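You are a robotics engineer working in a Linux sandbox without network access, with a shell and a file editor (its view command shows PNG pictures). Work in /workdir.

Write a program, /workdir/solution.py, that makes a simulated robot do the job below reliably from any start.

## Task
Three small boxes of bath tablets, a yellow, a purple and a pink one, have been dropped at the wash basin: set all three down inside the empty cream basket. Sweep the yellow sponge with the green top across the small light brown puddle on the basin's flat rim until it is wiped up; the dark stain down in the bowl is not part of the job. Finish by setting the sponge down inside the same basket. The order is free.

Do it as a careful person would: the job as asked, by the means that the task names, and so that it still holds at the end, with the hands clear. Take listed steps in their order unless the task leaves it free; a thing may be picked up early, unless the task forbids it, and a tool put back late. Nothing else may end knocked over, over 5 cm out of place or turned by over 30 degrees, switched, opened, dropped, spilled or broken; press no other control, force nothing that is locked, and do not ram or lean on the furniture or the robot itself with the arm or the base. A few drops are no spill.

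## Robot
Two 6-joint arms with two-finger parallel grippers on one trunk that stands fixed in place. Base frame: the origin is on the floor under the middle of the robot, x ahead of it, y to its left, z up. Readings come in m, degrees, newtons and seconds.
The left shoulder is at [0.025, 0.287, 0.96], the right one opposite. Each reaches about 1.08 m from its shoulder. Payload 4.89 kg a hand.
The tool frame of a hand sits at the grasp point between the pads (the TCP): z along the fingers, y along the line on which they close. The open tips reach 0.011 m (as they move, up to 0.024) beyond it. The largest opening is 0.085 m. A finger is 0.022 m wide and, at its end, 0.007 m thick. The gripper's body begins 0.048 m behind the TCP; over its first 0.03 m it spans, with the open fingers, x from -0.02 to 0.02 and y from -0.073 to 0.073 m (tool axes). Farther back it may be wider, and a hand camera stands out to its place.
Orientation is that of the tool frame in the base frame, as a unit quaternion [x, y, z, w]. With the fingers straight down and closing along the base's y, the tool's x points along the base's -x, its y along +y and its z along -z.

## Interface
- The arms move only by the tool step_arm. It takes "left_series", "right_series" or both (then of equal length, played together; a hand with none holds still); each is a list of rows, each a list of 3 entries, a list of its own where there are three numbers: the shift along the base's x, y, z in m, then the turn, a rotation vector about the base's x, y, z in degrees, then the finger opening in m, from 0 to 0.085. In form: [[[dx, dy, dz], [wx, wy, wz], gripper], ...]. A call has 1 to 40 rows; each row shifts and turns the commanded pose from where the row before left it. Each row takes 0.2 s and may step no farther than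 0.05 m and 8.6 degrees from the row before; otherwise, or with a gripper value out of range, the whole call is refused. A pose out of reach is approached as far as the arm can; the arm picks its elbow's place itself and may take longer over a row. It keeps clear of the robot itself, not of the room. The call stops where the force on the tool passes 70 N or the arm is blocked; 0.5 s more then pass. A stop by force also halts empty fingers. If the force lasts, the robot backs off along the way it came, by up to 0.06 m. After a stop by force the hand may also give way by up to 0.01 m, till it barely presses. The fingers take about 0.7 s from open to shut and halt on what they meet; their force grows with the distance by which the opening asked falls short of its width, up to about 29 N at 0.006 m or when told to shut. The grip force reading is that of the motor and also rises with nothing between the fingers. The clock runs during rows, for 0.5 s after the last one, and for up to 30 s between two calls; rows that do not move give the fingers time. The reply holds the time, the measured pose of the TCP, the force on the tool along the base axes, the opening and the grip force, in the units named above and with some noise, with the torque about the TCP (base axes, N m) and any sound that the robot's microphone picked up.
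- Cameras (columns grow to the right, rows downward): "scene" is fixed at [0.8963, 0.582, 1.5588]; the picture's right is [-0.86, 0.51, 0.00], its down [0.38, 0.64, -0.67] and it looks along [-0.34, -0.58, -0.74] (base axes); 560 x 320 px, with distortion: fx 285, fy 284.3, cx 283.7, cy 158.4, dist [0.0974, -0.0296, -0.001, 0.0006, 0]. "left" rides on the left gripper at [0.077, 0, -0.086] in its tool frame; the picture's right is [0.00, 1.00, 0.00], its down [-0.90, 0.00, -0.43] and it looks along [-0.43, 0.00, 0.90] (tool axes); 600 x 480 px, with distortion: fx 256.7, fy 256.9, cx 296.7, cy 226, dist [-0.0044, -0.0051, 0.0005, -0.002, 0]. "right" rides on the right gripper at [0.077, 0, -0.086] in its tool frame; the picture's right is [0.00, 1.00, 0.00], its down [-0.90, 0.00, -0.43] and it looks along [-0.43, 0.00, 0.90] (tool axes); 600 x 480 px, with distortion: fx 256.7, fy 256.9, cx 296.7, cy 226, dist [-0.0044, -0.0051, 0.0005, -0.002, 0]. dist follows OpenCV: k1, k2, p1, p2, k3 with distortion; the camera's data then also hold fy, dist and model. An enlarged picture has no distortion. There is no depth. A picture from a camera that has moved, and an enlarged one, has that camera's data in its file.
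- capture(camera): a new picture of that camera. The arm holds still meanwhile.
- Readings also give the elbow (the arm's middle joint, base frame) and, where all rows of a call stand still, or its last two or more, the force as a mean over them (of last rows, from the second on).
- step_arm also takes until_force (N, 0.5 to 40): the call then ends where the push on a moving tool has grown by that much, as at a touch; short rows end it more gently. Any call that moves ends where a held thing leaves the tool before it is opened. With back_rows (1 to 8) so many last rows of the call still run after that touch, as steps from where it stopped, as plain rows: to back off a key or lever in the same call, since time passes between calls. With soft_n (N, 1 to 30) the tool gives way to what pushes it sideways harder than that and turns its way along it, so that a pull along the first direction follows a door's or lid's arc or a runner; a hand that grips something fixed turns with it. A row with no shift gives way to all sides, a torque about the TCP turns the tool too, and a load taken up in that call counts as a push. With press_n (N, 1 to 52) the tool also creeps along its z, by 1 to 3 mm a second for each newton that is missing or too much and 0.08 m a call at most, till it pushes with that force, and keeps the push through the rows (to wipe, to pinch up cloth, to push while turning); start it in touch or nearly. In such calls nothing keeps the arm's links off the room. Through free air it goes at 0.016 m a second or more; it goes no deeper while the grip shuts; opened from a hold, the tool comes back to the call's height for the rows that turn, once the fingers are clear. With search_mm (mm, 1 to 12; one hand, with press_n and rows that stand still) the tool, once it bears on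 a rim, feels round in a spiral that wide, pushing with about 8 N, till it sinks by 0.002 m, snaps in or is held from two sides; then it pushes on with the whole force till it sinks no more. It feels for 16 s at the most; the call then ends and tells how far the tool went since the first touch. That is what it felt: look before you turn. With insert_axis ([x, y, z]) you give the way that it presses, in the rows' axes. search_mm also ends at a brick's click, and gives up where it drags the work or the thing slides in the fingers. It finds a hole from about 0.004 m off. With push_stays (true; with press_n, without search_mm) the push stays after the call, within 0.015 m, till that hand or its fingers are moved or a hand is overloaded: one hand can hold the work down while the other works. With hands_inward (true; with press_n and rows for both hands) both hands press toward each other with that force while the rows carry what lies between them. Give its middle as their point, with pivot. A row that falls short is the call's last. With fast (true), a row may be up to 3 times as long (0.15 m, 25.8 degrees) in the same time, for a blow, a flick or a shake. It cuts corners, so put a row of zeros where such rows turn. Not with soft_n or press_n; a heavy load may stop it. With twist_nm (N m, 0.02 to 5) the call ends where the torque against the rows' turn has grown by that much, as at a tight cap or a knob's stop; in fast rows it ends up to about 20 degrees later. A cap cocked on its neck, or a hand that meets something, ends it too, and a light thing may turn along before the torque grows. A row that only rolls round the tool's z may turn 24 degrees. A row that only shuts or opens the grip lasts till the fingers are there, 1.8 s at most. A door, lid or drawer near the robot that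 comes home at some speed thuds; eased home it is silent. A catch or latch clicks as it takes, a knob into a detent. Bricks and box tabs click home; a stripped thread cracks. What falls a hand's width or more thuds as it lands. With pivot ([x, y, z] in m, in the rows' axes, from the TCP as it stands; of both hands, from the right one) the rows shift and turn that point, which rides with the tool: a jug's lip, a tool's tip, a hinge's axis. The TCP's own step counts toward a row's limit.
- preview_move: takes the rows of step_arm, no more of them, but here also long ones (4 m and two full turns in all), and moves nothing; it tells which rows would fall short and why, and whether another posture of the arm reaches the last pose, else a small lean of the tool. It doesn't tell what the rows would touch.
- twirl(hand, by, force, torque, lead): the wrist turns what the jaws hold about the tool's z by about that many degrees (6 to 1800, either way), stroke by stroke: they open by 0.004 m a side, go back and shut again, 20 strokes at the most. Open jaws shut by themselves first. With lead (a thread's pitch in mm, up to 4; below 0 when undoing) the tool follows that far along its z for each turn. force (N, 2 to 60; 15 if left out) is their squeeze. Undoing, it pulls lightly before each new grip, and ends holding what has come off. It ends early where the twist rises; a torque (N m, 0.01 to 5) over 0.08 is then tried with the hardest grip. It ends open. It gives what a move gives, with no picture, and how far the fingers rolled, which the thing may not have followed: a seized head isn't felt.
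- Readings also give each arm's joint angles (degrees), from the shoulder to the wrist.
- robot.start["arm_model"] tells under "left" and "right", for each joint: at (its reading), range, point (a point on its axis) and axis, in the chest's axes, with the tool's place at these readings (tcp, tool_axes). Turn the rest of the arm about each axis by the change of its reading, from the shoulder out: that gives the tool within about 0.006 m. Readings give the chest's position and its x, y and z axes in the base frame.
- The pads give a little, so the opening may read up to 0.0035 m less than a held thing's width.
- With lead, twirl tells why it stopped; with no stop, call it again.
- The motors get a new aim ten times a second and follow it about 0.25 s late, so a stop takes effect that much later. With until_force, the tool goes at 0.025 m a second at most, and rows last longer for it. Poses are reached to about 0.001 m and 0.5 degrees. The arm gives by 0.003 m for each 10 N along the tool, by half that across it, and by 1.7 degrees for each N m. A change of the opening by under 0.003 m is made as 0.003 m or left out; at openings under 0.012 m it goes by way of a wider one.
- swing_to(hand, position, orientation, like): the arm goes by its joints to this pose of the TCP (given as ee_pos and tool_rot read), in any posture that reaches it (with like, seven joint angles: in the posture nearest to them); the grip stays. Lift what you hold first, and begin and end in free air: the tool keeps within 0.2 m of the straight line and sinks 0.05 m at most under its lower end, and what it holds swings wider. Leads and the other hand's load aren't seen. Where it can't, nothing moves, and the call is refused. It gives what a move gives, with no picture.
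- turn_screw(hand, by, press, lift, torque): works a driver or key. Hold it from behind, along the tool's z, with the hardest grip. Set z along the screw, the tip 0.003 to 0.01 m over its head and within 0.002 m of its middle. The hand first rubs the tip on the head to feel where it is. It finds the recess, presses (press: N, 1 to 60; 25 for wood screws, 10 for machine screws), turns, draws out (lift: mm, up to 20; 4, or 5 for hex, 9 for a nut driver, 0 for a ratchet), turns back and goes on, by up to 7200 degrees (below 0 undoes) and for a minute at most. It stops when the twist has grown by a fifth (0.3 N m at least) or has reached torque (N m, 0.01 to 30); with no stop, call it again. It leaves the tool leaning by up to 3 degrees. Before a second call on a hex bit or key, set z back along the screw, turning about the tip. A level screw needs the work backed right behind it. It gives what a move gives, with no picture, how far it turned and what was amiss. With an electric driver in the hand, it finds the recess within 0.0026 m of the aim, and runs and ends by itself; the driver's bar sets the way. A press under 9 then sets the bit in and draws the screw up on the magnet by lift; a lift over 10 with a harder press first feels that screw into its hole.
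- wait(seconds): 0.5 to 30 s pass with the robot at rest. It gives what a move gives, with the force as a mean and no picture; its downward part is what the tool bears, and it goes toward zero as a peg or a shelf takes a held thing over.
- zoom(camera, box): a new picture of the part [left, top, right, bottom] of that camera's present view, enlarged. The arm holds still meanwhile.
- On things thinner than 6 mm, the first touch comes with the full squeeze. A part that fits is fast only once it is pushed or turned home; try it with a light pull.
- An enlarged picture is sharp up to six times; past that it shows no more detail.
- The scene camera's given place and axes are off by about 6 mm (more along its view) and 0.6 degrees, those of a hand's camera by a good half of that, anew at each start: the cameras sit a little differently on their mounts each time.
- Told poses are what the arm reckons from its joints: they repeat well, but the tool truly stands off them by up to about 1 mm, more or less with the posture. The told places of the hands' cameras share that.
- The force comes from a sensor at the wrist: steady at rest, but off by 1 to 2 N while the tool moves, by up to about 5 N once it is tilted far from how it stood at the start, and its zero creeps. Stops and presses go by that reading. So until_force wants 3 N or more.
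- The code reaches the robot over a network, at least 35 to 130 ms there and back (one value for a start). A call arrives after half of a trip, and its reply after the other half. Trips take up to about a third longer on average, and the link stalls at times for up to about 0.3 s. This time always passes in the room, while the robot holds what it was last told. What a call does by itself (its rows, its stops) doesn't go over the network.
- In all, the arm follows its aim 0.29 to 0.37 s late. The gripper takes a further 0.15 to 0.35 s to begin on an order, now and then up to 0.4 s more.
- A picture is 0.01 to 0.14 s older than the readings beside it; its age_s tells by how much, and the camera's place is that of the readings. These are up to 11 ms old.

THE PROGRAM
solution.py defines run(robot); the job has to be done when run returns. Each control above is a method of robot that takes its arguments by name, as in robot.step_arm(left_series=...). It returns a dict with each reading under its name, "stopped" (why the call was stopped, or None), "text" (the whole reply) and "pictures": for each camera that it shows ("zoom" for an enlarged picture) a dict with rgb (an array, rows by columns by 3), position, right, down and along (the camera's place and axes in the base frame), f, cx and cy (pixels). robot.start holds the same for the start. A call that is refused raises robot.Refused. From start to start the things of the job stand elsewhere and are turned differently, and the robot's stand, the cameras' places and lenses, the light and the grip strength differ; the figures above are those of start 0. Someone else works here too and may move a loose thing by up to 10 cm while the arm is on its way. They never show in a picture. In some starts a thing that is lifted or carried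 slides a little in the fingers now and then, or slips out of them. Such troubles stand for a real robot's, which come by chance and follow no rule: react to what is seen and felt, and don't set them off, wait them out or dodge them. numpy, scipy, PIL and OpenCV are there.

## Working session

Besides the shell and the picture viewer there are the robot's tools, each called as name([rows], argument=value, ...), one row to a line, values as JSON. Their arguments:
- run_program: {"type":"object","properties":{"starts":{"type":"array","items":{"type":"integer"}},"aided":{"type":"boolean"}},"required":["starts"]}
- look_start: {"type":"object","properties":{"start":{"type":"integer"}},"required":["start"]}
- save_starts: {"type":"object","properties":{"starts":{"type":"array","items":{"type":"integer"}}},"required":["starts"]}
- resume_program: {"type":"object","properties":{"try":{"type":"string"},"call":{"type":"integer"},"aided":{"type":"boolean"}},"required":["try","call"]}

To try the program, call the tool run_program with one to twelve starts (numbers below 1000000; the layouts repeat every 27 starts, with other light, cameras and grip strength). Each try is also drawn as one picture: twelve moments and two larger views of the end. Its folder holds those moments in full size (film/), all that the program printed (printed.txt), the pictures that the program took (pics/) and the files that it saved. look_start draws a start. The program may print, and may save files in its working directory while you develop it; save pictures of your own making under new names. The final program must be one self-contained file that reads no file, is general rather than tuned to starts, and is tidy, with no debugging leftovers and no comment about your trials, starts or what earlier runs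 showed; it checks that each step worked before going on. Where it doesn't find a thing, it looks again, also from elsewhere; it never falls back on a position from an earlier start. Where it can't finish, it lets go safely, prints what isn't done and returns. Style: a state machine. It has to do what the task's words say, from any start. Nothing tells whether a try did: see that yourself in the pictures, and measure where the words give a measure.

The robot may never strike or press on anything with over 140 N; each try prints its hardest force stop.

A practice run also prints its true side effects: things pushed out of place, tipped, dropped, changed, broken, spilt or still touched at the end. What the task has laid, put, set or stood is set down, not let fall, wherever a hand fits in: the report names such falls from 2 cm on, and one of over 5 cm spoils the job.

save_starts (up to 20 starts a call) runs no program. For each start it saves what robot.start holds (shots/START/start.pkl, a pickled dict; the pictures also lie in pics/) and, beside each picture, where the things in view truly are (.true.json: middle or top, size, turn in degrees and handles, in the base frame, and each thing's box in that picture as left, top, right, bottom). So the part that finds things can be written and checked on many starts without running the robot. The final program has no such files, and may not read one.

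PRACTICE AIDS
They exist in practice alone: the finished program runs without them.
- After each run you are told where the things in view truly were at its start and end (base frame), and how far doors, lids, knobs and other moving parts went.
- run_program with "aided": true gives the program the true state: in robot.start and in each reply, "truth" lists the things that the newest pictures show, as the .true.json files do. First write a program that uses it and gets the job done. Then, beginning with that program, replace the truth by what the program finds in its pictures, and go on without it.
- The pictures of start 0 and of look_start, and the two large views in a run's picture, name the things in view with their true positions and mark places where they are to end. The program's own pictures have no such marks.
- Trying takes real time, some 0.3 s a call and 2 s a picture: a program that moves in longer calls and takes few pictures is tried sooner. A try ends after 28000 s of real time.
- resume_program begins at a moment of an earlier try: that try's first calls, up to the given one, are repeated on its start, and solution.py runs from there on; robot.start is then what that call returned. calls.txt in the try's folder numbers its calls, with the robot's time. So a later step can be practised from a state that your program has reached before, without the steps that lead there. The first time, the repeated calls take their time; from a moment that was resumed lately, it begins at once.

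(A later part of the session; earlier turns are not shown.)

```bash
cd /workdir && cat src/p3.py
```

```text
# ------------------------------------------------------------------ moving

class Trouble(Exception):
    """A step did not go as planned."""


class Arm:
    """One arm: its kinematics, its latest readings and its plain motions."""

    def __init__(self, robot, hand):
        self.robot, self.hand = robot, hand
        model = robot.start["arm_model"][hand]
        chest, chest_axes = np.array(robot.start["chest position"]), np.array(robot.start["chest axes"])
        self.used = [i for i, (low, high) in enumerate(model["range"]) if high > low]
        self.home = np.radians(model["at"])[self.used]
        self.limits = np.radians(model["range"])[self.used]
        self.pivots = np.array(model["point"])[self.used] @ chest_axes + chest
        self.axes = np.array(model["axis"])[self.used] @ chest_axes
        self.home_tool = make_pose(np.array(model["tcp"]) @ chest_axes + chest,
                                   (np.array(model["tool_axes"]) @ chest_axes).T)
        self.opening = MAX_OPENING  # as asked; `width` is the opening as read
        self.mount = (0.5, None)    # the contrast to beat, and the camera's measured place on the tool
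        self.read(robot.start)

    def read(self, reply):
        axes = Rotation.from_quat(reply[f"{self.hand}_tool_rot"]).as_matrix()
        self.tool = make_pose(reply[f"{self.hand}_ee_pos"], axes)
        self.joints = np.radians(reply[f"{self.hand}_joint angles"])[self.used]
        self.width = reply[f"{self.hand}_opening"]
        self.squeezing = reply[f"{self.hand}_grasp_force"] > 1.0

    def forward(self, joints):
        """Tool poses, joint points and joint axes for rows of joint angles."""
        motion, pivots, axes = make_pose(np.zeros((len(joints), 3))), [], []
        for pivot, axis, angle in zip(self.pivots, self.axes, (joints - self.home).T):
            pivots.append(motion[:, :3, :3] @ pivot + motion[:, :3, 3])
            axes.append(motion[:, :3, :3] @ axis)
            rotation = Rotation.from_rotvec(angle[:, None] * axis).as_matrix()
            motion = motion @ make_pose(pivot - rotation @ pivot, rotation)
        return motion @ self.home_tool, np.stack(pivots, 1), np.stack(axes, 1)

    def solve(self, tools, seeds=None):
        """Joint angles for tool poses, in the arm's present posture, and which poses they reach."""
        joints = np.array(np.broadcast_to(self.home if seeds is None else seeds, (len(tools), 6)))
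        open_rows = np.arange(len(tools))
        for _ in range(24):
            now, pivots, axes = self.forward(joints[open_rows])
            twist = Rotation.from_matrix(tools[open_rows, :3, :3] @ np.swapaxes(now[:, :3, :3], 1, 2)).as_rotvec()
            error = np.hstack([tools[open_rows, :3, 3] - now[:, :3, 3], 0.3 * twist])
            effect = np.concatenate([np.cross(axes, now[:, None, :3, 3] - pivots), 0.3 * axes], 2)
            damped = effect @ np.swapaxes(effect, 1, 2) + 1e-5 * np.eye(6)
            step = np.linalg.solve(damped, effect @ error[..., None])[..., 0]
            joints[open_rows] += step / np.maximum(1, np.abs(step).max(1, keepdims=True) / 0.4)
            joints[:, 2] = np.maximum(joints[:, 2], 0.3)  # keep the elbow a little bent
            open_rows = open_rows[np.linalg.norm(error, axis=1) > 3e-4]
            if not len(open_rows):
                break
        joints[:, 5] = (joints[:, 5] + np.pi) % (2 * np.pi) - np.pi
        reached = ((joints > self.limits[:, 0] + 0.03) & (joints < self.limits[:, 1] - 0.03)).all(1)
        reached &= np.sin(joints[:, 4]) > 0.4
        reached[open_rows] = False
        return joints, reached

    def spheres(self, joints):
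        """Centres and radii of spheres that fill the links; the last one holds the gripper."""
        tools, pivots, _ = self.forward(joints)
        _, shoulder, elbow, wrist1, wrist2, _ = np.moveaxis(pivots, 1, 0)
        tcp, ahead = tools[:, :3, 3], tools[:, :3, 2]
        inward, wrist3 = wrist2 - wrist1, tcp - 0.242 * ahead
        links = [(shoulder, elbow + inward, 0.058, 6), (elbow + inward / 2, elbow, 0.06, 2), (elbow, wrist1, 0.045, 11),
                 (wrist1 - 0.18 * inward, wrist2, 0.045, 6), (wrist2 - 0.2 * (wrist3 - wrist2), wrist3, 0.045, 4),
                 (wrist3 - 0.02 * ahead, tcp - 0.115 * ahead, 0.041, 8), (tcp - 0.06 * ahead, tcp, 0.1, 1)]
        centres = np.concatenate([np.linspace(a, b, count, axis=1) for a, b, _, count in links], 1)
        return centres, np.concatenate([np.full(count, radius) for _, _, radius, count in links])

    def swing(self, start, end, step, eased=False):
        """Joint angles on the straight way between two postures, about `step` of travel apart."""
        tools = self.forward(np.linspace(start, end, 9))[0]
        travel = max(np.linalg.norm(np.diff(tools[:, :3, 3], axis=0), axis=1).max() * 8,
                     max(angle_between(a, b) for a, b in zip(tools, tools[1:])) * 8 * 0.0045)
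        share = np.linspace(0, 1, int(travel / step * (1.5 if eased else 1)) + 3)[1:]
        return start + np.outer(share * share * (3 - 2 * share) if eased else share, end - start), travel

    def follow(self, tools, **options):
        """Lead the tool through poses, one a row.  Returns why it was stopped, or None."""
        poses = np.concatenate([self.tool[None], tools])
        shifts = np.diff(poses[:, :3, 3], axis=0)
        turns = Rotation.from_matrix(poses[1:, :3, :3] @ np.swapaxes(poses[:-1, :3, :3], 1, 2)).as_rotvec(degrees=True)
        rows = [[shift, twist, float(self.opening)] for shift, twist in zip(shifts.tolist(), turns.tolist())]
        for first in range(0, len(rows), 40):
            reply = self.robot.step_arm(**{f"{self.hand}_series": rows[first:first + 40]}, **options)
            self.read(reply)
            if reply["stopped"]:
                return reply["stopped"]
        return None

    def travel(self, tools):
        """Follow poses through free air and make sure of arriving."""
        stopped = self.follow(tools)
        if stopped:
            raise Trouble(f"the {self.hand} arm was stopped: {stopped}")
        if np.linalg.norm(self.tool[:3, 3] - tools[-1][:3, 3]) > 0.006 or angle_between(self.tool, tools[-1]) > 3:
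            raise Trouble(f"the {self.hand} arm fell short")

    def line(self, tool, step):
        """Poses on the straight way to a pose that is turned hardly at all from the present one."""
        count = int(np.linalg.norm(tool[:3, 3] - self.tool[:3, 3]) / step) + 1
        return make_pose(np.linspace(self.tool[:3, 3], tool[:3, 3], count + 1)[1:], tool[:3, :3])

    def rise(self, height):
        self.travel(self.line(raised(self.tool, height), 0.01))

    def feel_to(self, tool, step):
        """Go straight to a pose but stop at a touch.  Returns why it was stopped, or None."""
        return self.follow(self.line(tool, step), until_force=4.0)

    def set_fingers(self, opening):
        self.opening = opening
        self.follow(np.repeat(self.tool[None], 6, 0))

    def view(self, reply=None):
        """The hand camera's picture, new or from a reply, with the camera where its clearest view put it."""
        view = View((reply or self.robot.capture(camera=self.hand))["pictures"][self.hand])
        if self.width > MAX_OPENING - 0.001:
            self.mount = max(self.mount, view.measure_mount(self.tool), key=lambda fit: fit[0])
        view.mount_on(self.tool, self.mount[1], self.width)
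        return view


class Grip:
    """How a thing sits in a hand: its frame (z up, y from pad to pad) as seen from the tool.

    A thing that is to be stood up lies `tipped` by so many degrees about its y when it is taken.
    """

    LEANS = (0, 16, -16, 22, -22, 30, -30, 38, -38, 45, -45)

    def __init__(self, name, pose, size, tipped=0):
        self.pose, self.size, self.width, self.tipped = pose, size, size[1], tipped
        self.tool_in_thing = np.linalg.inv(pose)
        self.tool_at_taking = turned("y", tipped) @ self.tool_in_thing
        self.lean = np.degrees(np.arccos(np.clip(-pose[2, 2], -1, 1)))
        self.wide, self.loose = min(self.width + 0.025, MAX_OPENING), self.width + 0.008
        self.squeeze = self.closed(name, self.width)

    @staticmethod
    def closed(name, width):
        """The opening that holds a thing; sponge and boxes give, so this sets the force."""
        return width * 0.66 if name == SPONGE else width - (0.006 if width > 0.04 else 0.008)

    def body(self):
        """Points of the thing in the tool frame, less the sole on which it will stand."""
        corners = CORNERS * self.size
        corners[::2, 2] += 0.012
        return transform(self.pose, surface_points(corners))

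    @classmethod
    def options(cls, name, size):
        """The grips from above on a thing whose y side fits between the fingers."""
        grips = []
        for lean in cls.LEANS if size[1] < 0.07 else ():
            axes = turn("y", 180 + lean)
            depth = min(0.018 if name == SPONGE else 0.026, size[2] - 0.005 - 0.011 * abs(axes[0, 2]))
            tips = np.array([-depth / 2 * np.tan(np.radians(lean)), 0, size[2] / 2 - depth])
            tool = make_pose(tips - fingertip(cls.closed(name, size[1])) * axes[:, 2], axes)
            grips.append(cls(name, np.linalg.inv(tool), size))
        return grips

    @classmethod
    def kinds(cls, name, size):
        """Lists of like grips: the plain ones and, on a box that lies flat, those that will stand it up."""
        plain = cls.options(name, size)
        if name == SPONGE or size[2] > size.min():
            return [plain] if plain else []
        tippings = [(grip, 90 * np.sign(lean)) for grip, lean in zip(plain, cls.LEANS) if abs(lean) >= 30]
        return [plain, [cls(name, grip.pose @ turned("y", angle), size[::-1], angle) for grip, angle in tippings]]


class Grasp:
    """A planned grasp on a thing in some pose, with the clearances for taking the thing and for using it."""

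    def __init__(self, arm, pose, grip, take, use):
        self.arm, self.tool, self.grip, self.room = arm, pose @ grip.tool_at_taking, grip, min(take, use)
        self.merit = self.room + 0.2 * (take + use) - 3e-5 * grip.lean - 1e-5 * angle_between(self.tool, arm.tool)
        self.merit += 0.005 * bool(grip.tipped)


class Planner:
    """Chooses grips, places and ways by the room that they leave round hand, arm and load."""

    HOVER = 0.085  # a hand comes down on a thing or a place from this height
    AMPLE, ENOUGH, LEAST = 0.012, 0.007, 0.002  # clearances
    BOX_SLOTS = [(0.054, 0.04), (0.054, 0.005), (0.054, -0.03)]  # abreast in the far half of the basket
    SPONGE_SLOT = (-0.052, 0.0)

    def __init__(self, world, arms):
        self.world, self.arms = world, arms
        self.barred = []  # tool poses on the way to which an arm was stopped

    def room_for(self, poses, points, name, limit):
        """The least distance of a posed body from everything but the named thing, up to a limit."""
        cloud = transform(poses, points)
        room = np.minimum(self.world.basin.gap(cloud).min(1) + 0.006, limit)
        reach = np.linalg.norm(points, axis=1).max() + limit
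        for block in self.world.obstacles(name):
            near = block.gap(poses[:, :3, 3]) < reach
            if near.any():
                room[near] = np.minimum(room[near], block.gap(cloud[near]).min(1))
        return room

    def clearance(self, arm, joints, points, name, limit):
        """Like room_for, for an arm in these postures with these points on its tool."""
        centres, radii = arm.spheres(joints)
        gaps = [shape.gap(centres[:, :-1]) - radii[:-1] for shape in self.world.obstacles(name) + [self.world.basin]]
        links = np.min(gaps, (0, 2)) - 0.004
        links = np.minimum(links, 0.002 + 0.4 * links)  # the links' shapes are rough, so they get a wider berth
        return np.minimum(links, self.room_for(arm.forward(joints)[0], points, name, limit))

    def arms_apart(self, arm, joints):
        """The distance of an arm in these postures from the other arm as it stands."""
        other, = (each for each in self.arms.values() if each is not arm)
        (centres, radii), (theirs, their_radii) = arm.spheres(joints), other.spheres(other.joints[None])
        return (np.linalg.norm(centres[:, :, None] - theirs[0], axis=-1) - radii[:, None] - their_radii).min((1, 2))

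    def shaft(self, arm, tools, points, name, heights=(0, HOVER, 0.025, 0.055)):
        """The clearance of tool poses and of the way straight up from them; -1 out of reach."""
        room, joints = np.full(len(tools), self.AMPLE), np.tile(arm.home, (len(tools), 1))
        for barred in self.barred:
            room[(np.abs(tools - barred)[:, :3] < [0.15, 0.15, 0.15, 0.012]).all((1, 2))] = -1
        for height in heights:
            alive = np.flatnonzero(room > 0)
            if len(alive):
                joints[alive], reached = arm.solve(raised(tools[alive], height), joints[alive])
                room[alive[~reached]], alive = -1, alive[reached]
            if len(alive):
                room[alive] = np.minimum(room[alive], self.clearance(arm, joints[alive], points, name, self.AMPLE))
        return room

    def room_to_take(self, arm, name, grips, poses):
        """Clearance for each grip (rows) on the thing in each pose (columns)."""
        tools = np.array([poses @ grip.tool_at_taking for grip in grips])
        room = self.shaft(arm, tools.reshape(-1, 4, 4), gripper_points(grips[0].wide), name)
        return room.reshape(len(grips), -1)

    def room_to_put(self, arm, name, grips, poses):
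        """Clearance for setting the thing down with each grip (rows) in each pose (columns)."""
        tools = np.array([poses @ grip.tool_in_thing for grip in grips])
        room = self.shaft(arm, tools.reshape(-1, 4, 4), gripper_points(grips[0].loose), name)
        return np.minimum(room.reshape(len(grips), -1), self.room_beside(name, grips[0], poses))

    def room_beside(self, name, grip, poses):
        return self.room_for(poses, transform(grip.tool_in_thing, grip.body()), name, self.AMPLE)

    def release(self, arm, name, grip):
        """The widest opening that leaves the fingers room to rise from a thing that is set down."""
        way_up = raised(arm.tool, [0, 0.025, 0.055])
        for opening in np.linspace(grip.wide, grip.loose, 3):
            if self.room_for(way_up, gripper_points(opening), name, self.AMPLE).min() > self.ENOUGH:
                break
        return opening

    def basket_spots(self, name, size):
        """Poses in the basket worth trying: the next free slot, else wherever there is room."""
        basket = self.world.basket

        def on_floor(spots, yaws=(90, -90)):
            return np.array([basket.pose @ make_pose([u, v, size[2] / 2], turn("z", yaw))
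                             for u, v in spots for yaw in yaws])

        nudges = np.array([(0, 0), (0, 0.003), (0, -0.003), (-0.005, 0), (0.005, 0)])
        groups = [on_floor(nudges + slot) for slot in ([self.SPONGE_SLOT] if name == SPONGE else self.BOX_SLOTS)]
        across = np.linspace(0.045, -0.045, 13)
        if name == SPONGE:
            groups.append(on_floor(grid(np.arange(-0.09, 0.09, 0.01), across[3:-3])))
        else:  # the boxes leave the near half to the sponge as long as they can
            groups.append(on_floor(grid(np.arange(0.08, 0.035, -0.01), across)))
            groups += [on_floor(grid([u], across), (90, -90, 0, 180)) for u in np.arange(0.07, -0.09, -0.01)]
        for other, block in self.world.things.items():  # the sponge may also lie on a box that has fallen flat
            top = block.corners()[:, 2].max() - Basket.FLOOR
            if name == SPONGE != other and basket.holds(block) and top < 0.03:
                spots = grid([0, -0.01, 0.01, -0.02, 0.02], [0]) + basket.inside.local(block.centre)[:2] * [1, 0.3]
                groups.append(raised(on_floor(spots), top))
        grips, best, best_room = Grip.options(name, size), groups[0], -1.0
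        for poses in groups:
            poses = poses[self.room_beside(name, grips[0], poses) > self.LEAST]
            room = self.room_to_put(self.arms["left"], name, grips[1:7], poses).max() if len(poses) else -1.0
            if room > best_room:
                best, best_room = poses, room
            if best_room >= 0.005:
                break
        return best

    def basket_places(self, name, grips):
        """For each grip of the left hand, its best pose in the basket and the clearance there."""
        if name != SPONGE and (grips[0].size != SIZE[name]).any():  # a box goes in standing, held by its ends
            return np.full(len(grips), -1.0), [None] * len(grips)
        poses = self.basket_spots(name, grips[0].size)
        room = self.room_to_put(self.arms["left"], name, grips, poses)
        best = np.argmax(np.minimum(room, 0.009) + 0.1 * room - 1e-3 * np.linspace(0, 1, len(poses)), 1)
        return room[np.arange(len(grips)), best], poses[best]

    def misfit(self, name):
        """How far a box in the basket is from standing in one of the slots."""
        size = SIZE[name]
        poses = [self.world.basket.pose @ make_pose([*slot, size[2] / 2], turn("z", 90)) for slot in self.BOX_SLOTS]
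        return min(self.world.things[name].differs_by(Block(pose, size)) for pose in poses)

    @staticmethod
    def lanes(puddle, size, yaw):
        """Poses of the sponge at the far and near ends of the strokes that cover the puddle."""
        (near, right), (far, left) = puddle[:, :2].min(0), puddle[:, :2].max(0)
        inset = min(size[0] / 2 - 0.015, (left - right) / 2)
        lanes = np.linspace(left - inset, right + inset, int((left - right - 2 * inset) / (0.45 * size[0])) + 2)
        ends = [[(x, y, Basin.RIM + size[2] / 2) for x in (max(far + 0.025, near + 0.07), near + 0.012)] for y in lanes]
        return make_pose(ends, turn("z", yaw))

    def wiping_lanes(self, puddle, grips):
        """For each grip of the right hand, the best strokes over the puddle and their clearance."""
        choices = np.array([self.lanes(puddle, grips[0].size, yaw) for yaw in (90, -90, 75, -75, 105, -105)])
        room = self.room_to_put(self.arms["right"], SPONGE, grips, choices.reshape(-1, 4, 4))
        room = room.reshape(len(grips), len(choices), -1).min(2)
        return room.max(1), choices[np.argmax(room - 1e-4 * np.arange(len(choices)), 1)]

    def room_to_use(self, name, grips, puddle):
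        """Clearance of each grip for its use: standing a box up, wiping a given puddle, else the basket."""
        if grips[0].tipped:
            return self.handover_places(self.arms["left"], name, grips, None)[0]
        return (self.basket_places(name, grips) if puddle is None else self.wiping_lanes(puddle, grips))[0]

    def bowl_spots(self, arm, name, size):
        """Poses at the most open places of the bowl's floor, off the stain and near an arm."""
        world = self.world
        spots = grid(np.arange(-0.09, 0.07, 0.025), np.arange(-0.15, 0.16, 0.025), [0]) + world.basin.origin
        spots[:, 2] = Basin.FLOOR + size[2] / 2
        half = np.hypot(*size[:2]) / 2
        share, scale = world.basin.radius(spots)
        level = (Basin.PROFILE[1, 0] - share) * scale > 0.8 * half
        free = np.min([block.gap(spots) for block in world.obstacles(name)], 0) - half
        clean = np.linalg.norm(spots[:, None, :2] - world.stain[:, :2], axis=-1).min(1, initial=1) - half
        merit = np.minimum(free, 0.05) + np.minimum(clean, 0.01) * (2 if name == SPONGE else 0.2)
        merit -= 0.02 * np.linalg.norm(spots[:, :2] - arm.pivots[0, :2], axis=1)
        spots = spots[np.argsort(np.where(level, -merit, np.inf))[:6]]
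        return make_pose(spots[:, None], turn("z", np.arange(0, 360, 20))).reshape(-1, 4, 4)

    def handovers(self, name, size, puddle):
        """Poses in the bowl from which the hand that needs the thing can use it, and its clearance."""
        taker = self.arms["left" if puddle is None else "right"]
        poses = self.bowl_spots(taker, name, size)
        room = np.full(len(poses), -1.0)
        for quarter in (0, 1) if size[0] != size[1] else (0,):
            for grips in Grip.kinds(name, size[[quarter, 1 - quarter, 2]]):
                use = self.room_to_use(name, grips, puddle)
                kept = [i for i in np.argsort(use)[::-1][:3] if use[i] > self.LEAST]
                for yaw in (90 * quarter, 90 * quarter + 180) if kept else ():
                    take = self.room_to_take(taker, name, [grips[i] for i in kept], poses @ turned("z", yaw))
                    room = np.maximum(room, np.minimum(take, use[kept, None]).max(0))
        return poses[room > self.LEAST], room[room > self.LEAST]

    def handover_places(self, arm, name, grips, puddle):
        """For each grip, the best handover pose and the clearance of putting and taking it there."""
        poses, onward = self.handovers(name, grips[0].size, puddle)
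        if not len(poses):
            return np.full(len(grips), -1.0), [None] * len(grips)
        room = np.minimum(self.room_to_put(arm, name, grips, poses), onward)
        upright = np.array([(poses @ grip.tool_in_thing)[:, :2, 0] for grip in grips]) @ -arm.tool[:2, 0]
        best = np.argmax(room - 1e-3 * np.linspace(0, 1, len(poses)) - 2e-4 * upright, 1)
        return room[np.arange(len(grips)), best], poses[best]

    def grasp(self, arm, name, judge):
        """The best grasp of an arm on a thing, given a judge of the room that grips leave afterwards."""
        found, frames = [], self.world.things[name].relabelled()
        for pair in (frames[:2], frames[2:]):
            poses = np.array([frame.pose for frame in pair])
            for grips in Grip.kinds(name, pair[0].size):
                take = self.room_to_take(arm, name, grips, poses)
                kept = np.flatnonzero((take > self.LEAST).any(1))
                for i, use in zip(kept, judge([grips[i] for i in kept]) if len(kept) else ()):
                    found += [Grasp(arm, pose, grips[i], room, use) for pose, room in zip(poses, take[i])]
        return max((grasp for grasp in found if grasp.room > self.LEAST), key=lambda grasp: grasp.merit, default=None)

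    def route(self, arm, goal, points, name):
        """Postures that lead to a pose, over raised points if the straight way is tight."""
        hub = self.world.basin.origin + [-0.1, 0.06 if arm.hand == "left" else -0.08, 1.0]
        layers = [[arm.tool], raised(arm.tool, [0.05, 0.12, 0.2]), make_pose(hub, [arm.tool[:3, :3], goal[:3, :3]]),
                  raised(goal, [0.05, 0.12, 0.2]), [goal]]
        joints, reached = arm.solve(np.concatenate(layers), arm.joints)
        if not reached[-1]:
            raise Trouble(f"the {arm.hand} arm can't reach there")
        joints[0] = arm.solve(arm.tool[None], arm.joints)[0][0] if reached[0] else arm.joints
        layer_of = np.repeat(np.arange(len(layers)), [len(layer) for layer in layers])
        ways = {0: (0.0, np.inf, [0])}  # per posture: cost, least clearance, postures on the way
        for end in np.flatnonzero(reached[1:]) + 1:
            choices = []
            for start, (cost, least, way) in ways.items():
                if layer_of[start] < layer_of[end]:
                    steps, travel = arm.swing(joints[start], joints[end], 0.02)
                    room = np.minimum(self.clearance(arm, steps, points, name, 0.035), self.arms_apart(arm, steps))
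                    tight = travel * np.mean((0.035 - room) ** 2) / 0.01 ** 2 + 50 * np.maximum(0.006 - room, 0).sum()
                    choices.append((cost + travel + 0.05 + tight, min(least, room.min()), way + [end]))
            ways[end] = min(choices)
        _, least, way = ways[len(joints) - 1]
        if DEBUG: DEBUG("route", arm.hand, way, least, None)
        if least < min(self.clearance(arm, joints[:1], points, name, 0.035)[0] - 0.002, 0.0):
            raise Trouble(f"no free way for the {arm.hand} arm")
        return joints[way]
```

```bash
cd /workdir && cat src/p4.py && cat src/debug.py
```

```text
# ------------------------------------------------------------------ the job

State = enum.Enum("State", "SURVEY CHOOSE SEARCH PLAN APPROACH GRASP WIPE CARRY SET_DOWN RECOVER INSPECT DONE")


def pointing(yaw=0, ahead=0, right=0):
    """Tool axes with the fingers down, turned about the vertical, then tipped ahead or to the right."""
    return turn("x", -right) @ turn("y", -ahead) @ turn("z", yaw) @ turn("y", 180)


class Job:
    """The state machine.  Each state's method does one step, checks it and names the next state."""

    STATIONS = {  # hand, place from the middle of the bowl, tool axes
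        "left rest": ("left", (-0.2, 0.27, 1.1), pointing()),
        "right rest": ("right", (-0.255, -0.23, 1.08), pointing(ahead=15)),
        "bowl": ("left", (-0.04, 0.03, 0.97), pointing()),
        "basket": ("left", (-0.015, 0.35, 1.02), pointing()),
        "rim": ("right", (-0.09, -0.25, 0.96), pointing(90, right=25)),
        "bowl, right": ("right", (-0.06, -0.1, 0.97), pointing(90)),
        "bowl, left": ("left", (-0.03, 0.13, 0.97), pointing(-90)),
        "back": ("left", (0.0, 0.12, 1.0), pointing(ahead=22))}
    LOOKOUTS = ("bowl", "basket", "rim", "bowl, right", "bowl, left", "back")
    MOST_STEPS, MOST_TROUBLES, MOST_WIPES = 260, 7, 4

    def __init__(self, robot):
        self.robot = robot
        self.arms = {hand: Arm(robot, hand) for hand in HANDS}
        self.world = self.planner = None
        self.name = self.grasp = None  # the thing in work and how it is to be taken
        self.arm = self.grip = None    # the arm in work and its grip while it holds the thing
        self.target = self.room = None  # where the held thing is to stand, and the clearance there
        self.casts = dict.fromkeys(HANDS, (0, None))  # each camera's tint, from its widest view of the basin
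        self.puddle = None             # the wet points that were last seen
        self.dry = self.swept = False  # the rim was seen dry; it was swept since it was last seen
        self.wipes = self.looks = 0
        self.basket_checked = False
        self.delivered, self.troubles = set(), dict.fromkeys(THINGS + (None,), 0)

    def run(self):
        steps = {State.SURVEY: self.survey, State.CHOOSE: self.choose, State.SEARCH: self.search,
                 State.PLAN: self.plan, State.APPROACH: self.approach, State.GRASP: self.take,
                 State.WIPE: self.wipe, State.CARRY: self.carry, State.SET_DOWN: self.set_down,
                 State.RECOVER: self.recover, State.INSPECT: self.inspect}
        state = State.SURVEY
        for _ in range(self.MOST_STEPS):
            if DEBUG: DEBUG("state", state.name, self.name, self, None)
            try:
                state = steps[state]()
            except (Trouble, self.robot.Refused) as trouble:
                print(f"{state.name.lower()}, {self.name or 'looking round'}: {trouble}")
                self.troubles[self.name] += 1
                state = State.RECOVER
            if state is State.DONE or self.troubles[None] >= self.MOST_TROUBLES:
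                break
        self.finish()

    # -------------------------------------------------------------- shared steps

    def go(self, arm, tool):
        """Take an arm through free air to a pose, with whatever it holds."""
        loaded = self.grip is not None and arm is self.arm
        points = gripper_points(self.grip.width if loaded else arm.opening)
        if loaded:
            points = np.vstack([points, self.grip.body()])
        way = self.planner.route(arm, tool, points, self.name if loaded else None)
        for start, end in zip(way, way[1:]):
            arm.travel(arm.forward(arm.swing(start, end, 0.025 if loaded else 0.035, eased=True)[0])[0])

    def station(self, name):
        hand, place, axes = self.STATIONS[name]
        return self.arms[hand], make_pose(self.world.basin.origin + place, axes)

    def rest(self, hand):
        arm, tool = self.station(f"{hand} rest")
        if np.linalg.norm(arm.tool[:3, 3] - tool[:3, 3]) > 0.03:
            self.go(arm, tool)

    def work_at(self, arm, tool):
        """Go to a pose once the other arm is out of the way."""
        self.rest("right" if arm.hand == "left" else "left")
        self.go(arm, tool)

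    def look(self, arm):
        view = arm.view()
        self.casts[arm.hand] = max(self.casts[arm.hand], view.measure_cast(self.world.basin), key=lambda cast: cast[0])
        view.sort_colours(self.casts[arm.hand][1])
        return view

    def look_from(self, station):
        arm, tool = self.station(station)
        self.work_at(arm, tool)
        if arm.opening < MAX_OPENING and not (self.grip and arm is self.arm):
            arm.set_fingers(MAX_OPENING)
        view = self.look(arm)
        if self.grip and arm is self.arm:
            view.hide(Block(arm.tool @ self.grip.pose, self.grip.size))
        return view

    def notice(self, view):
        """Update the things that are not in a hand; returns the names of those seen."""
        names = [name for name in THINGS[::-1] if not (self.grip and name == self.name)]
        return {name for name in names if self.world.find_thing(name, view)}

    def seek_basket(self):
        for station in ("basket", "left rest", "bowl, left"):
            view = self.look_from(station)
            if self.world.find_basket(view):
                return view
        raise Trouble("the basket is nowhere to be seen")

    def check_rim(self):
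        """Find the puddle, or what is left of it; only a clear view of its place shows it dry."""
        for station in ("rim", "right rest", "bowl, right"):
            view = self.look_from(station)
            self.notice(view)
            patches, seen = self.world.find_puddle(view)
            if DEBUG: DEBUG("puddle", station, patches, seen, [view])
            if self.puddle is None and patches and len(patches[0]) > 100:
                self.puddle = patches[0]
                return
            if self.puddle is not None:
                middle = self.puddle.mean(0)
                left_over = [patch for patch in patches if np.linalg.norm(patch.mean(0) - middle) < 0.1]
                shown = (np.linalg.norm(self.puddle[::5, None] - seen[np.linalg.norm(seen - middle, axis=1) < 0.1],
                                        axis=-1).min(1, initial=1) < 0.003).mean()
                if left_over or shown > 0.95:
                    self.puddle = np.vstack([self.puddle] + left_over)
                    self.dry, self.swept = not left_over, False
                    return

    def check_grip(self):
        """Look how the thing sits in the hand.  It is gone if it is neither felt nor seen where it was."""
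        view, expected = self.look(self.arm), Block(self.arm.tool @ self.grip.pose, self.grip.size)
        held = self.world.find_held(self.name, view, expected)
        if not self.arm.squeezing and (held is None or held.differs_by(expected) > 0.01):
            self.grip = None
            raise Trouble("it is not in the hand")
        held = held or expected
        self.grip = Grip(self.name, np.linalg.inv(self.arm.tool) @ held.pose, held.size)
        view.hide(held)
        return view

    def to_wipe(self, name):
        """The puddle if the named thing is wanted for wiping it, else None."""
        wanted = name == SPONGE and not (self.dry or self.swept) and self.wipes < self.MOST_WIPES
        return self.puddle if wanted else None

    def left_to_do(self):
        return [name for name in THINGS if name not in self.delivered and self.troubles[name] < self.MOST_TROUBLES]

    def direct_grasp(self, name, puddle):
        """The best grasp by the hand that wipes the puddle or, if none is given, that fills the basket."""
        arm = self.arms["left" if puddle is None else "right"]
        return self.planner.grasp(arm, name, lambda grips: self.planner.room_to_use(name, grips, puddle))

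    def destination(self):
        """Where the held thing goes next and the room there: the basket if this grip will do, else the bowl."""
        planner, arm, name, grips = self.planner, self.arm, self.name, [self.grip]
        if name in self.left_to_do():
            if arm.hand == "left" and self.to_wipe(name) is None:
                (room,), (pose,) = planner.basket_places(name, grips)
                if room > Planner.LEAST:
                    return pose, room
            (room,), (pose,) = planner.handover_places(arm, name, grips, self.to_wipe(name))
            if room > Planner.LEAST:
                return pose, room
            self.troubles[name] += 1  # no place leads on, so it is only put aside
        poses = planner.bowl_spots(arm, name, self.grip.size)
        room, = planner.room_to_put(arm, name, grips, poses)
        return poses[np.argmax(room)], room.max()

    def let_go(self):
        """Lower the held thing straight down till it touches, and open the hand."""
        arm = self.arm
        arm.feel_to(raised(arm.tool, Basin.FLOOR - arm.tool[2, 3]), 0.002)
        arm.set_fingers(self.grip.loose)
        self.grip = None
        arm.rise(Planner.HOVER)

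    def make_room(self):
        """If the basket has no place for the thing in work, have the worst placed box set down anew."""
        grips = Grip.options(self.name, SIZE[self.name])
        boxes = [name for name in self.delivered & set(BOXES) if self.planner.misfit(name) > 0.006]
        if boxes and self.planner.room_to_use(self.name, grips, None).max() < Planner.LEAST:
            self.delivered.remove(max(boxes, key=self.planner.misfit))

    # -------------------------------------------------------------- states

    def survey(self):
        """Find the basin, the basket, the stain and the things."""
        if self.world is None:
            views = [arm.view() if self.troubles[None] else arm.view(self.robot.start) for arm in self.arms.values()]
            basin = find_basin(views + [View(self.robot.start["pictures"]["scene"])])
            if basin is None:
                for arm in self.arms.values():
                    arm.travel(arm.line(make_pose([-0.02, -0.05 * arm.tool[1, 3], 0.02]) @ arm.tool, 0.01))
                raise Trouble("the basin is not recognised")
            self.world = World(basin)
            self.planner = Planner(self.world, self.arms)
        basket_view = self.seek_basket()
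        bowl_view = self.look_from("bowl")
        self.world.basin = find_basin([basket_view, bowl_view], self.world.basin) or self.world.basin
        self.world.find_stain(bowl_view)
        self.notice(bowl_view)
        return State.CHOOSE

    def choose(self):
        """The boxes first, and of those one that can go straight into the basket; then the sponge."""
        things, self.name, self.looks = self.world.things, None, 0
        todo = self.left_to_do()
        if not todo:
            return State.INSPECT
        boxes = [name for name in todo if name in BOXES and name in things]
        boxes.sort(key=lambda name: (self.troubles[name], -things[name].centre[1]))
        direct = (name for name in boxes if (grasp := self.direct_grasp(name, None)) and grasp.room >= Planner.ENOUGH)
        self.name = next(direct, (boxes + todo)[0])
        if self.name == SPONGE and not self.dry and (self.puddle is None or self.swept):
            self.check_rim()
        return State.PLAN if self.name in things else State.SEARCH

    def search(self):
        """Look for the thing in work from one station after another."""
        first = ("rim",) if self.name == SPONGE and not self.wipes else ()
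        for station in first + self.LOOKOUTS:
            if self.name in self.notice(self.look_from(station)):
                return State.CHOOSE
        raise Trouble("it is nowhere to be seen")

    def plan(self):
        """Take the thing with the hand that needs it if there is room, else for a handover."""
        planner, name, puddle = self.planner, self.name, self.to_wipe(self.name)
        grasp = self.direct_grasp(name, puddle)
        for arm in self.arms.values():
            if grasp is None or grasp.room < Planner.ENOUGH:
                other = planner.grasp(arm, name, lambda grips: planner.handover_places(arm, name, grips, puddle)[0])
                if other and (grasp is None or other.room > grasp.room + 0.003):
                    grasp = other
        if grasp is None:
            self.make_room()
            raise Trouble("no grasp with room round it")
        self.grasp, self.arm = grasp, grasp.arm
        return State.APPROACH

    def approach(self):
        """Hover over the thing and make sure that it still stands as planned."""
        planned = self.world.things[self.name]
        self.arm.opening = self.grasp.grip.wide
        self.work_at(self.arm, raised(self.grasp.tool, Planner.HOVER))
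        if self.name not in self.notice(self.look(self.arm)):
            raise Trouble("it is not where it was")
        self.looks += 1
        if self.world.things[self.name].differs_by(planned) < (0.003 if self.looks < 3 else 0.007):
            return State.GRASP
        if self.looks > 6:
            raise Trouble("its place doesn't become clear")
        return State.PLAN

    def take(self):
        """Come down round the thing, close on it, lift it and see that it came along."""
        arm, grip, planned = self.arm, self.grasp.grip, self.world.things[self.name]
        if arm.feel_to(self.grasp.tool, 0.005):
            self.planner.barred.append(self.grasp.tool)
            raise Trouble("the hand touched something on the way down")
        seen = self.world.find_thing(self.name, self.look(arm))
        if not seen or np.linalg.norm((self.world.things[self.name].centre - planned.centre)[:2]) > 0.011:
            raise Trouble("it is not between the fingers")
        arm.set_fingers(grip.squeeze)
        self.grip, self.looks = grip, 0
        del self.world.things[self.name]
        arm.rise(Planner.HOVER)
        self.check_grip()
        return self.onward()

    def onward(self):
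        """The state that follows once the thing is safely in the hand."""
        puddle, self.target, self.basket_checked = self.to_wipe(self.name), None, False
        if puddle is not None and self.arm.hand == "right" and self.name in self.left_to_do():
            if self.planner.wiping_lanes(puddle, [self.grip])[0][0] > Planner.LEAST:
                return State.WIPE
        return State.CARRY

    def wipe(self):
        """Press the sponge on the rim and sweep it to and fro over the puddle, lane by lane."""
        arm = self.arm
        lanes = self.planner.wiping_lanes(self.puddle, [self.grip])[1][0] @ self.grip.tool_in_thing
        self.work_at(arm, raised(lanes[0, 0], 0.04))
        if not arm.feel_to(raised(lanes[0, 0], -0.012), 0.003) or arm.tool[2, 3] > lanes[0, 0, 2, 3] + 0.02:
            raise Trouble("the sponge did not come down on the rim")
        self.wipes += 1
        for far, near in lanes:
            ends = [arm.tool[:2, 3], far[:2, 3], near[:2, 3], far[:2, 3]]
            path = np.vstack([np.linspace(a, b, int(np.linalg.norm(b - a) / 0.009) + 4)[1:]
                              for a, b in zip(ends, ends[1:])])
            stopped = arm.follow(make_pose(stack_xyz(*path.T, arm.tool[2, 3]), far[:3, :3]),
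                                 press_n=6.0, insert_axis=[0, 0, -1])
            if stopped:
                raise Trouble(f"the stroke was stopped: {stopped}")
        self.swept = True
        arm.rise(0.06)
        self.check_grip()
        return State.CARRY

    def carry(self):
        """Bring the thing over its place and make sure that grip and place are still as planned."""
        arm, world = self.arm, self.world
        self.looks += 1
        if self.looks > 6:
            raise Trouble("the place for it doesn't become clear")
        if self.target is None:
            self.target, self.room = self.destination()
        self.work_at(arm, raised(self.target @ self.grip.tool_in_thing, Planner.HOVER))
        view = self.check_grip()
        if world.basket.covers(self.target[:3, 3]) and not (self.basket_checked or world.basket_stays(view)):
            self.notice(self.seek_basket())
            self.target, self.basket_checked = None, True
            return State.CARRY
        self.notice(view)
        room = self.planner.room_to_put(arm, self.name, [self.grip], self.target[None])[0, 0]
        if room < max(min(self.room - 0.002, 0.005), Planner.LEAST):
            self.target, self.room = self.destination()
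        hover = raised(self.target @ self.grip.tool_in_thing, Planner.HOVER)
        if np.linalg.norm(hover[:3, 3] - arm.tool[:3, 3]) > 0.02 or angle_between(hover, arm.tool) > 10:
            return State.CARRY
        self.go(arm, hover)
        return State.SET_DOWN

    def set_down(self):
        """Lower the thing till it stands, let go, rise and see where it is."""
        arm, tool = self.arm, self.target @ self.grip.tool_in_thing
        if not (arm.feel_to(raised(tool, 0.012), 0.005) or arm.feel_to(raised(tool, -0.015), 0.002)):
            raise Trouble("it met no ground")
        if arm.tool[2, 3] > tool[2, 3] + 0.006:
            self.check_grip()
            sole = Block(arm.tool @ self.grip.pose, self.grip.size).corners()[:, 2].min()
            if sole > self.target[2, 3] - self.grip.size[2] / 2 + 0.01:
                self.planner.barred.append(tool)
                raise Trouble("something is in its way")
        arm.set_fingers(self.planner.release(arm, self.name, self.grip))
        self.world.things[self.name], self.grip = Block(arm.tool @ self.grip.pose, self.grip.size), None
        arm.rise(Planner.HOVER)
        self.notice(self.look(arm))
        if self.world.in_basket(self.name):
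            self.delivered.add(self.name)
        return State.CHOOSE

    def recover(self):
        """Get clear, find out whether the hand still holds the thing, and else look for it anew."""
        if self.name is None:
            return State.SURVEY
        arm, self.looks = self.arm, 0
        if arm is not None:
            if self.grip is None and arm.opening < self.grasp.grip.loose:
                arm.set_fingers(self.grasp.grip.loose)
            height = np.clip(self.world.support(arm.tool[:3, 3]) + 0.13 - arm.tool[2, 3], 0, 0.1)
            if height > 0.005:
                arm.follow(arm.line(raised(arm.tool, height), 0.01))
        if self.grip is not None:
            with contextlib.suppress(Trouble):
                self.check_grip()
        if self.grip is not None:
            if self.troubles[self.name] < self.MOST_TROUBLES + 2:
                return self.onward()
            self.let_go()
        self.world.things.pop(self.name, None)
        return State.SEARCH if self.troubles[self.name] <= self.MOST_TROUBLES else State.CHOOSE

    def inspect(self):
        """See that the rim is dry and all lies in the basket; else the thing concerned is fetched again."""
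        if not self.dry:
            self.check_rim()
        seen = self.notice(self.seek_basket())
        sponge = self.world.things.get(SPONGE)
        for name in sorted(self.delivered):
            covered = name != SPONGE and sponge and sponge.gap(self.world.things[name].centre) < 0.03
            if not (self.world.in_basket(name) and (name in seen or covered) and self.to_wipe(name) is None):
                self.delivered.remove(name)
                self.troubles[name] += 1
                del self.world.things[name]
        return State.CHOOSE if self.left_to_do() else State.DONE

    def finish(self):
        """Leave the hands empty and clear, and tell what is not done."""
        try:
            if self.grip is not None:
                self.let_go()
            for hand in HANDS if self.world else ():
                self.rest(hand)
        except (Trouble, self.robot.Refused) as trouble:
            print(f"Not done: clearing the hands ({trouble}).")
        undone = [f"the {name} is not set down in the basket" for name in THINGS if name not in self.delivered]
        undone += [] if self.dry else ["the puddle is not wiped up"]
        print("Not done: " + "; ".join(undone) + "." if undone else "Done: the rim is dry and all lies in the basket.")


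def run(robot):
    Job(robot).run()


# ---- development harness
import pickle as _pk, time as _tm
_TN={'yellow box':'yuzu bath tablet box','purple box':'lavender bath tablet box','pink box':'blossom bath tablet box','sponge':'sponge'}
_LOG=open('log.txt','w',buffering=1)
def print(*a):
    _LOG.write(' '.join(map(str,a))+'\n')
    if str(a[0]).startswith(('Done','Not done')): __import__('builtins').print(*a)
_DROP=0
class _Spy:
    def __init__(s,r):
        s.r=r; s.start=r.start; s.Refused=r.Refused; s.last=r.start; s.truth={}; s.shots=[]; s.job=None; s.note(r.start); s.drops=0; s.rng=np.random.default_rng(int(np.sum(r.start['pictures']['left']['rgb'])))
    def note(s,rep):
        if rep.get('truth') is not None and rep.get('pictures'):
            for t in rep['truth']:
                k=t['name']+('_top' if 'top' in t else '')
                old=s.truth.get(k)
                if old and k not in('baby oil bottle','toothbrush') and 'centre' in t and k not in _TN.values() and np.linalg.norm(np.subtract(old['centre'],t['centre']))>0.003: print('   !! moved',k,old['centre'],t['centre'],old.get('yaw'),t.get('yaw'))
                j=s.job; held=j and j.name and k==_TN[j.name] and s.state not in('APPROACH','CHOOSE','SURVEY','INSPECT')
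                if old and k in _TN.values() and not held and np.linalg.norm(np.subtract(old['centre'],t['centre']))>0.008: print('   !! moved',k,old['centre'],t['centre'],t.get('yaw'))
                if old and 'top' in t and np.linalg.norm(np.subtract(old['top'],t['top']))>0.003: print('   !! moved',k,old['top'],t['top'],t.get('yaw'))
                s.truth[k]=t
            s.fresh={t['name'] for t in rep['truth']}
    def step_arm(s,**kw):
        h='left' if 'left_series' in kw else 'right'; rows=kw[h+'_series']; j=s.job
        if _DROP and j and j.grip and j.arm.hand==h and len(kw)==1 and len(rows)>6 and s.state in('GRASP','CARRY','WIPE') and s.drops<3 and s.rng.random()<_DROP:
            s.drops+=1; k=int(s.rng.integers(0,len(rows)-3)); w=rows[0][2]
            s.r.step_arm(**{h+'_series':rows[:k]+[[a,b,min(0.085,j.grip.width+0.012)] for a,b,_ in rows[k:k+4]]})
            rep=s.last=s.r.step_arm(**{h+'_series':[[[0,0,0],[0,0,0],w]]*4}); rep['stopped']='test drop'
            print('   !! TEST DROP',j.name,rep[h+'_ee_pos']); return rep
        rep=s.last=s.r.step_arm(**kw)
        touch=rep['stopped'] and 'as much as was asked' in rep['text'] and s.state in('SET_DOWN','WIPE') and 'leant' not in rep['text']
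        if touch: print(f"   .. touch at {rep[h+'_ee_pos']} g {rep[h+'_grasp_force']}"+(f" dz {(rep[h+'_ee_pos'][2]-(s.job.target@s.job.grip.tool_in_thing)[2,3])*1000:.0f}" if s.state=='SET_DOWN' else ''))
        elif rep['stopped'] or 'ound' in rep['text'] or 'hear' in rep['text'] or 'leant' in rep['text']:
            extra=[l for l in rep['text'].split('\n') if not l.startswith(('left','right','chest','time_s'))]
            print('   ..',h,'t',rep['time_s'],rep[h+'_ee_pos'],'F',rep[h+'_contact_force'],'w',rep[h+'_opening'],'g',rep[h+'_grasp_force'],' / '.join(extra).replace('the force on the tool changed by as much as was asked; the commanded pose now lies on','TOUCH')[:200])
        return rep
    def capture(s,camera):
        rep=s.r.capture(camera=camera); s.note(rep); j=s.job; a=j.arms[camera]; w=j.world
        s.shots.append(dict(hand=camera,picture=rep['pictures'][camera],tool=a.tool,width=a.width,truth=dict(s.truth),state=s.state,name=j.name,time=s.last['time_s'],
            grip=j.grip and (j.grip.pose,j.grip.size),basin=w and w.basin.origin,basket=w and w.basket and w.basket.place,things=w and {k:(b.pose,b.size) for k,b in w.things.items()}))
        return rep
def run(robot):
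    global DEBUG
    spy=_Spy(robot); np.set_printoptions(precision=3,suppress=True,linewidth=200); t0=_tm.process_time()
    def DEBUG(kind,name,a,b,views):
        n=len(spy.shots)-1
        if kind=='state':
            spy.job=b; spy.state=name; extra=''
            if name=='APPROACH': g=b.grasp; extra=f'{g.arm.hand} room {g.room*1000:.0f} lean {g.grip.lean:.0f} w {g.grip.width} tipped {g.grip.tipped} camup {g.tool[2,0]>0}'
            if name=='SET_DOWN': extra=f'{b.target[:3,3]} uv {b.world.basket.inside.local(b.target[:3,3])[:2]} lean {b.grip.lean:.0f} w {b.arm.width}'
            print(f"[{spy.last['time_s']:.0f}s cpu {_tm.process_time()-t0:.0f}] {name} {a or ''} {extra}")
        elif kind in('thing','held'):
            if a is None: 
                if name==spy.job.name: print(f'   #{n} {kind} {name} none')
                return
            t=spy.truth.get(_TN[name]); e=''
            if t and _TN[name] in spy.fresh:
                e=f" err {((a.centre-t['centre'])*1000).round().astype(int)}"
                if 'tilt' in t: e+=f" true tilt {t['tilt']}"
                if 'yaw' in t and t.get('tilt',9)<5 and name!=SPONGE:
                    ax=a.pose[:3,np.argmax(a.size*(1-abs(a.pose[2,:3])))]; e+=f" dyaw {(np.degrees(np.arctan2(ax[1],ax[0]))-t['yaw']+90)%180-90:.0f}"
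            if kind=='held':
                g=np.linalg.inv(spy.job.arm.tool); e+=f" g {spy.last[spy.job.arm.hand+'_grasp_force']} w {spy.job.arm.width} adj {((g@a.pose-spy.job.grip.pose)[:3,3]*1000).round()} {angle_between(g@a.pose,spy.job.grip.pose):.0f}"
            thin=a.pose[:3,np.argmin(a.size)]
            if name==spy.job.name or (views and t and np.linalg.norm(a.centre-t['centre'])>0.012): print(f"   #{n} {kind} {name} {b:.2f}{'' if views else ' NO'} {a.centre} thin-elev {np.degrees(np.arcsin(min(1,abs(thin[2])))):.0f}{e}")
        elif kind=='basket':
            t=spy.truth.get('soap basket_top')
            print(f'   #{n} basket {b:.2f}/{views:.2f}',a and a.place,'' if not(a and t) else f"err {((a.place[:2]-t['top'][:2])*1000).round()} {(a.place[2]-t['yaw']-90+180)%360-180:.1f}")
        elif kind=='basin': print('   basin',a,f'{b:.2f}')
        elif kind=='route':
            if b<0.012: print('   route',name,[int(i) for i in a],f'least {b*1000:.0f}')
        elif kind=='puddle': print(f'   #{n} puddle',name,[(len(p),p.min(0)[:2],p.max(0)[:2]) for p in a],len(b))
    try: Job(spy).run()
    finally: _pk.dump(spy.shots,open('shots.pkl','wb'))
```

```bash
cd /workdir && cat dev/b4.py && cat dev/show.py && cat dev/skim.py && ls runs | tail -30
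```

```text
# replay perception on recorded shots with the recorded belief; report errors against truth
exec(open('/workdir/dev/lib.py').read())
import collections
verbose='-v' in sys.argv; res=collections.defaultdict(list)
for run in [a for a in sys.argv[1:] if a[0]!='-']:
    S=shots(run); cnt=collections.Counter()
    for i,sh in enumerate(S):
        key=(sh['state'],sh['name']); cnt[key]+=1
        if cnt[key]>4: continue
        w=world_of(sh); v=view_of(sh); out={}
        for n,b in list(w.things.items()):
            t=sh['truth'].get(TN[n])
            if n==SPONGE: w.things[n]=Block(b.pose,np.sort(SIZE[n])[np.argsort(np.argsort(b.size))])
            if t and np.linalg.norm(b.centre-t['centre'])>0.012: del w.things[n]
        def DEBUG(kind,name,a,b,ok): out[kind]=(a,b,ok)
        def rep(kind,n,exp=None):
            a,b,ok=out[kind]; t=sh['truth'].get(TN[n]); e=(a.centre-t['centre'])*1000 if a is not None and t else np.zeros(3)
            main=n==sh['name'] and sh['state'] in('APPROACH','GRASP','SET_DOWN','CARRY','WIPE')
            bad=(ok and np.linalg.norm(e)>8) or (main and (not ok or b<0.72)); x=''
            if exp: x=f'adj {(a.centre-exp.centre)*1000} {angle_between(a.pose,exp.pose):.0f} prior err {(exp.centre-t["centre"])*1000}'; bad|=angle_between(a.pose,exp.pose)>5
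            if ok: res[kind,main].append((np.linalg.norm(e),b))
            if bad or verbose and main: print(run,i,sh['state'],kind,n,f'{b:.2f}',ok,'err',e.round(),a and a.size,x)
        if sh['grip'] is not None:
            n=sh['name']; sz=np.sort(SIZE[n])[np.argsort(np.argsort(sh['grip'][1]))]
            exp=Block(sh['tool']@sh['grip'][0],sz); h=w.find_held(n,v,exp); rep('held',n,exp)
            v.hide(h or exp)
        if w.basket and sh['tool'][1,3]>w.basin.origin[1]+0.25:
            a,b,_=w.fit_basket(v,w.basket.place); t=sh['truth']['soap basket_top']
            e=(a.place[:2]-t['top'][:2])*1000 if a else np.ones(2)*99; dy=(a.place[2]-t['yaw']-90+180)%360-180 if a else 0
            res['basket',True].append((np.linalg.norm(e),b))
            if np.linalg.norm(e)>6 or abs(dy)>1.2 or b<0.75: print(run,i,sh['state'],'basket',f'{b:.2f}',e.round(),round(dy,1),'diff',round(a.inside.differs_by(w.basket.inside)*1000))
        for n in THINGS[::-1]:
            if sh['grip'] is not None and n==sh['name']: continue
            w.find_thing(n,v); rep('thing',n)
for k,r in res.items(): r=np.array(r); print(k,len(r),'err p50/90/max',np.percentile(r[:,0],[50,90,100]).round(1),'val p2/10/50',np.percentile(r[:,1],[2,10,50]))
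# show.py RUN:START:IDX ...   picture + classes + fresh fits (red: belief before, green: fit now)
exec(open('/workdir/dev/lib.py').read())
A=[];B=[];cache={}; run=None
for a in sys.argv[1:]:
    if ':' in a: run,i=a.rsplit(':',1)
    else: i=a
    i=int(i); S=cache[run]=cache.get(run) or shots(run)
    sh=S[i]; w=world_of(sh); v=view_of(sh,w); im=pic(v); m=paint(v); DEBUG=lambda *a:None
    old=list(w.things.values())+([w.basket.inside] if w.basket else []); new=[]
    if sh['grip'] is not None:
        exp=Block(sh['tool']@sh['grip'][0],sh['grip'][1]); h=w.find_held(sh['name'],v,exp); old.append(exp); v.hide(h or exp); new+=[h] if h else []
    if w.basket and sh['tool'][1,3]>w.basin.origin[1]+0.25 and w.find_basket(v): new.append(w.basket.inside)
    for n in THINGS[::-1]:
        if not(sh['grip'] is not None and n==sh['name']) and w.find_thing(n,v): new.append(w.things[n])
    for b in old: wire(m,v,b)
    for b in new: wire(m,v,b,(255,0,0))
    cv2.putText(im,f"{run} {i} {sh['state']} {sh['name']}",(5,470),0,0.7,(0,255,255),2); A.append(im); B.append(m)
n=len(A)
im=mont(A+B,n) if n<=3 else mont([x for k in range(0,n,3) for x in (A[k:k+3]+[A[0]*0]*3)[:3]+(B[k:k+3]+[A[0]*0]*3)[:3]],3)
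cv2.imwrite('/workdir/dev/m1.png',cv2.resize(im,None,fx=0.7,fy=0.7,interpolation=cv2.INTER_AREA))
import sys,glob,re
for d in sorted(glob.glob(f'/workdir/runs/{int(sys.argv[1]):03d}_*')):
    if len(sys.argv)>2 and not any(d.endswith('start'+a) for a in sys.argv[2:]): continue
    print('==',d.split('/')[-1]); last=None; rep=0
    for n,l in enumerate(open(d+'/log.txt')):
        l=l.rstrip(); k=False
        if re.match(r'[a-z]',l) or '!!' in l or re.search(r'\.\. (left|right)',l) or ' NO ' in l or re.search(r'tipped -?9',l): k=True
        m=re.search(r'err \[([^\]]*)\]',l)
        if m and ('thing' in l or 'held' in l) and max(abs(float(x)) for x in m.group(1).split())>7 and not('thing sponge' in l and ' 0.806]' in l): k=True
        m=re.search(r'adj \[([^\]]*)\] (\d+)',l)
        if m and (max(abs(float(x)) for x in m.group(1).split())>(14 if 'sponge' in l else 5) or int(m.group(2))>(8 if 'sponge' in l else 4)): k=True
        m=re.search(r'dz (-?\d+)',l)
        if m and not -10<int(m.group(1))<4: k=True
        m=re.search(r'least (-?\d+)',l)
        if m and int(m.group(1))<3: k=True
        if 'SET_DOWN' in l: st=True
        m=re.search(r'thing \w+ box .* thin-elev (\d+)',l)
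        if m and int(m.group(1))>10 and last!=('flat',): k=True; l='~'+l
        if k:
            key=('flat',) if l[0]=='~' else l
            if key==last: continue
            last=key; print(f'{n+1}:{l[:210]}')
017_start115
017_start116
017_start118
017_start119
017_start120
017_start121
018_start122
018_start123
018_start124
018_start125
018_start126
018_start127
018_start128
018_start129
019_start122
019_start129
019_start130
019_start131
019_start132
019_start133
020_start1000
020_start1001
020_start1002
020_start1003
020_start1004
020_start1005
020_start1006
020_start1007
020_start1008
021_start1008
```

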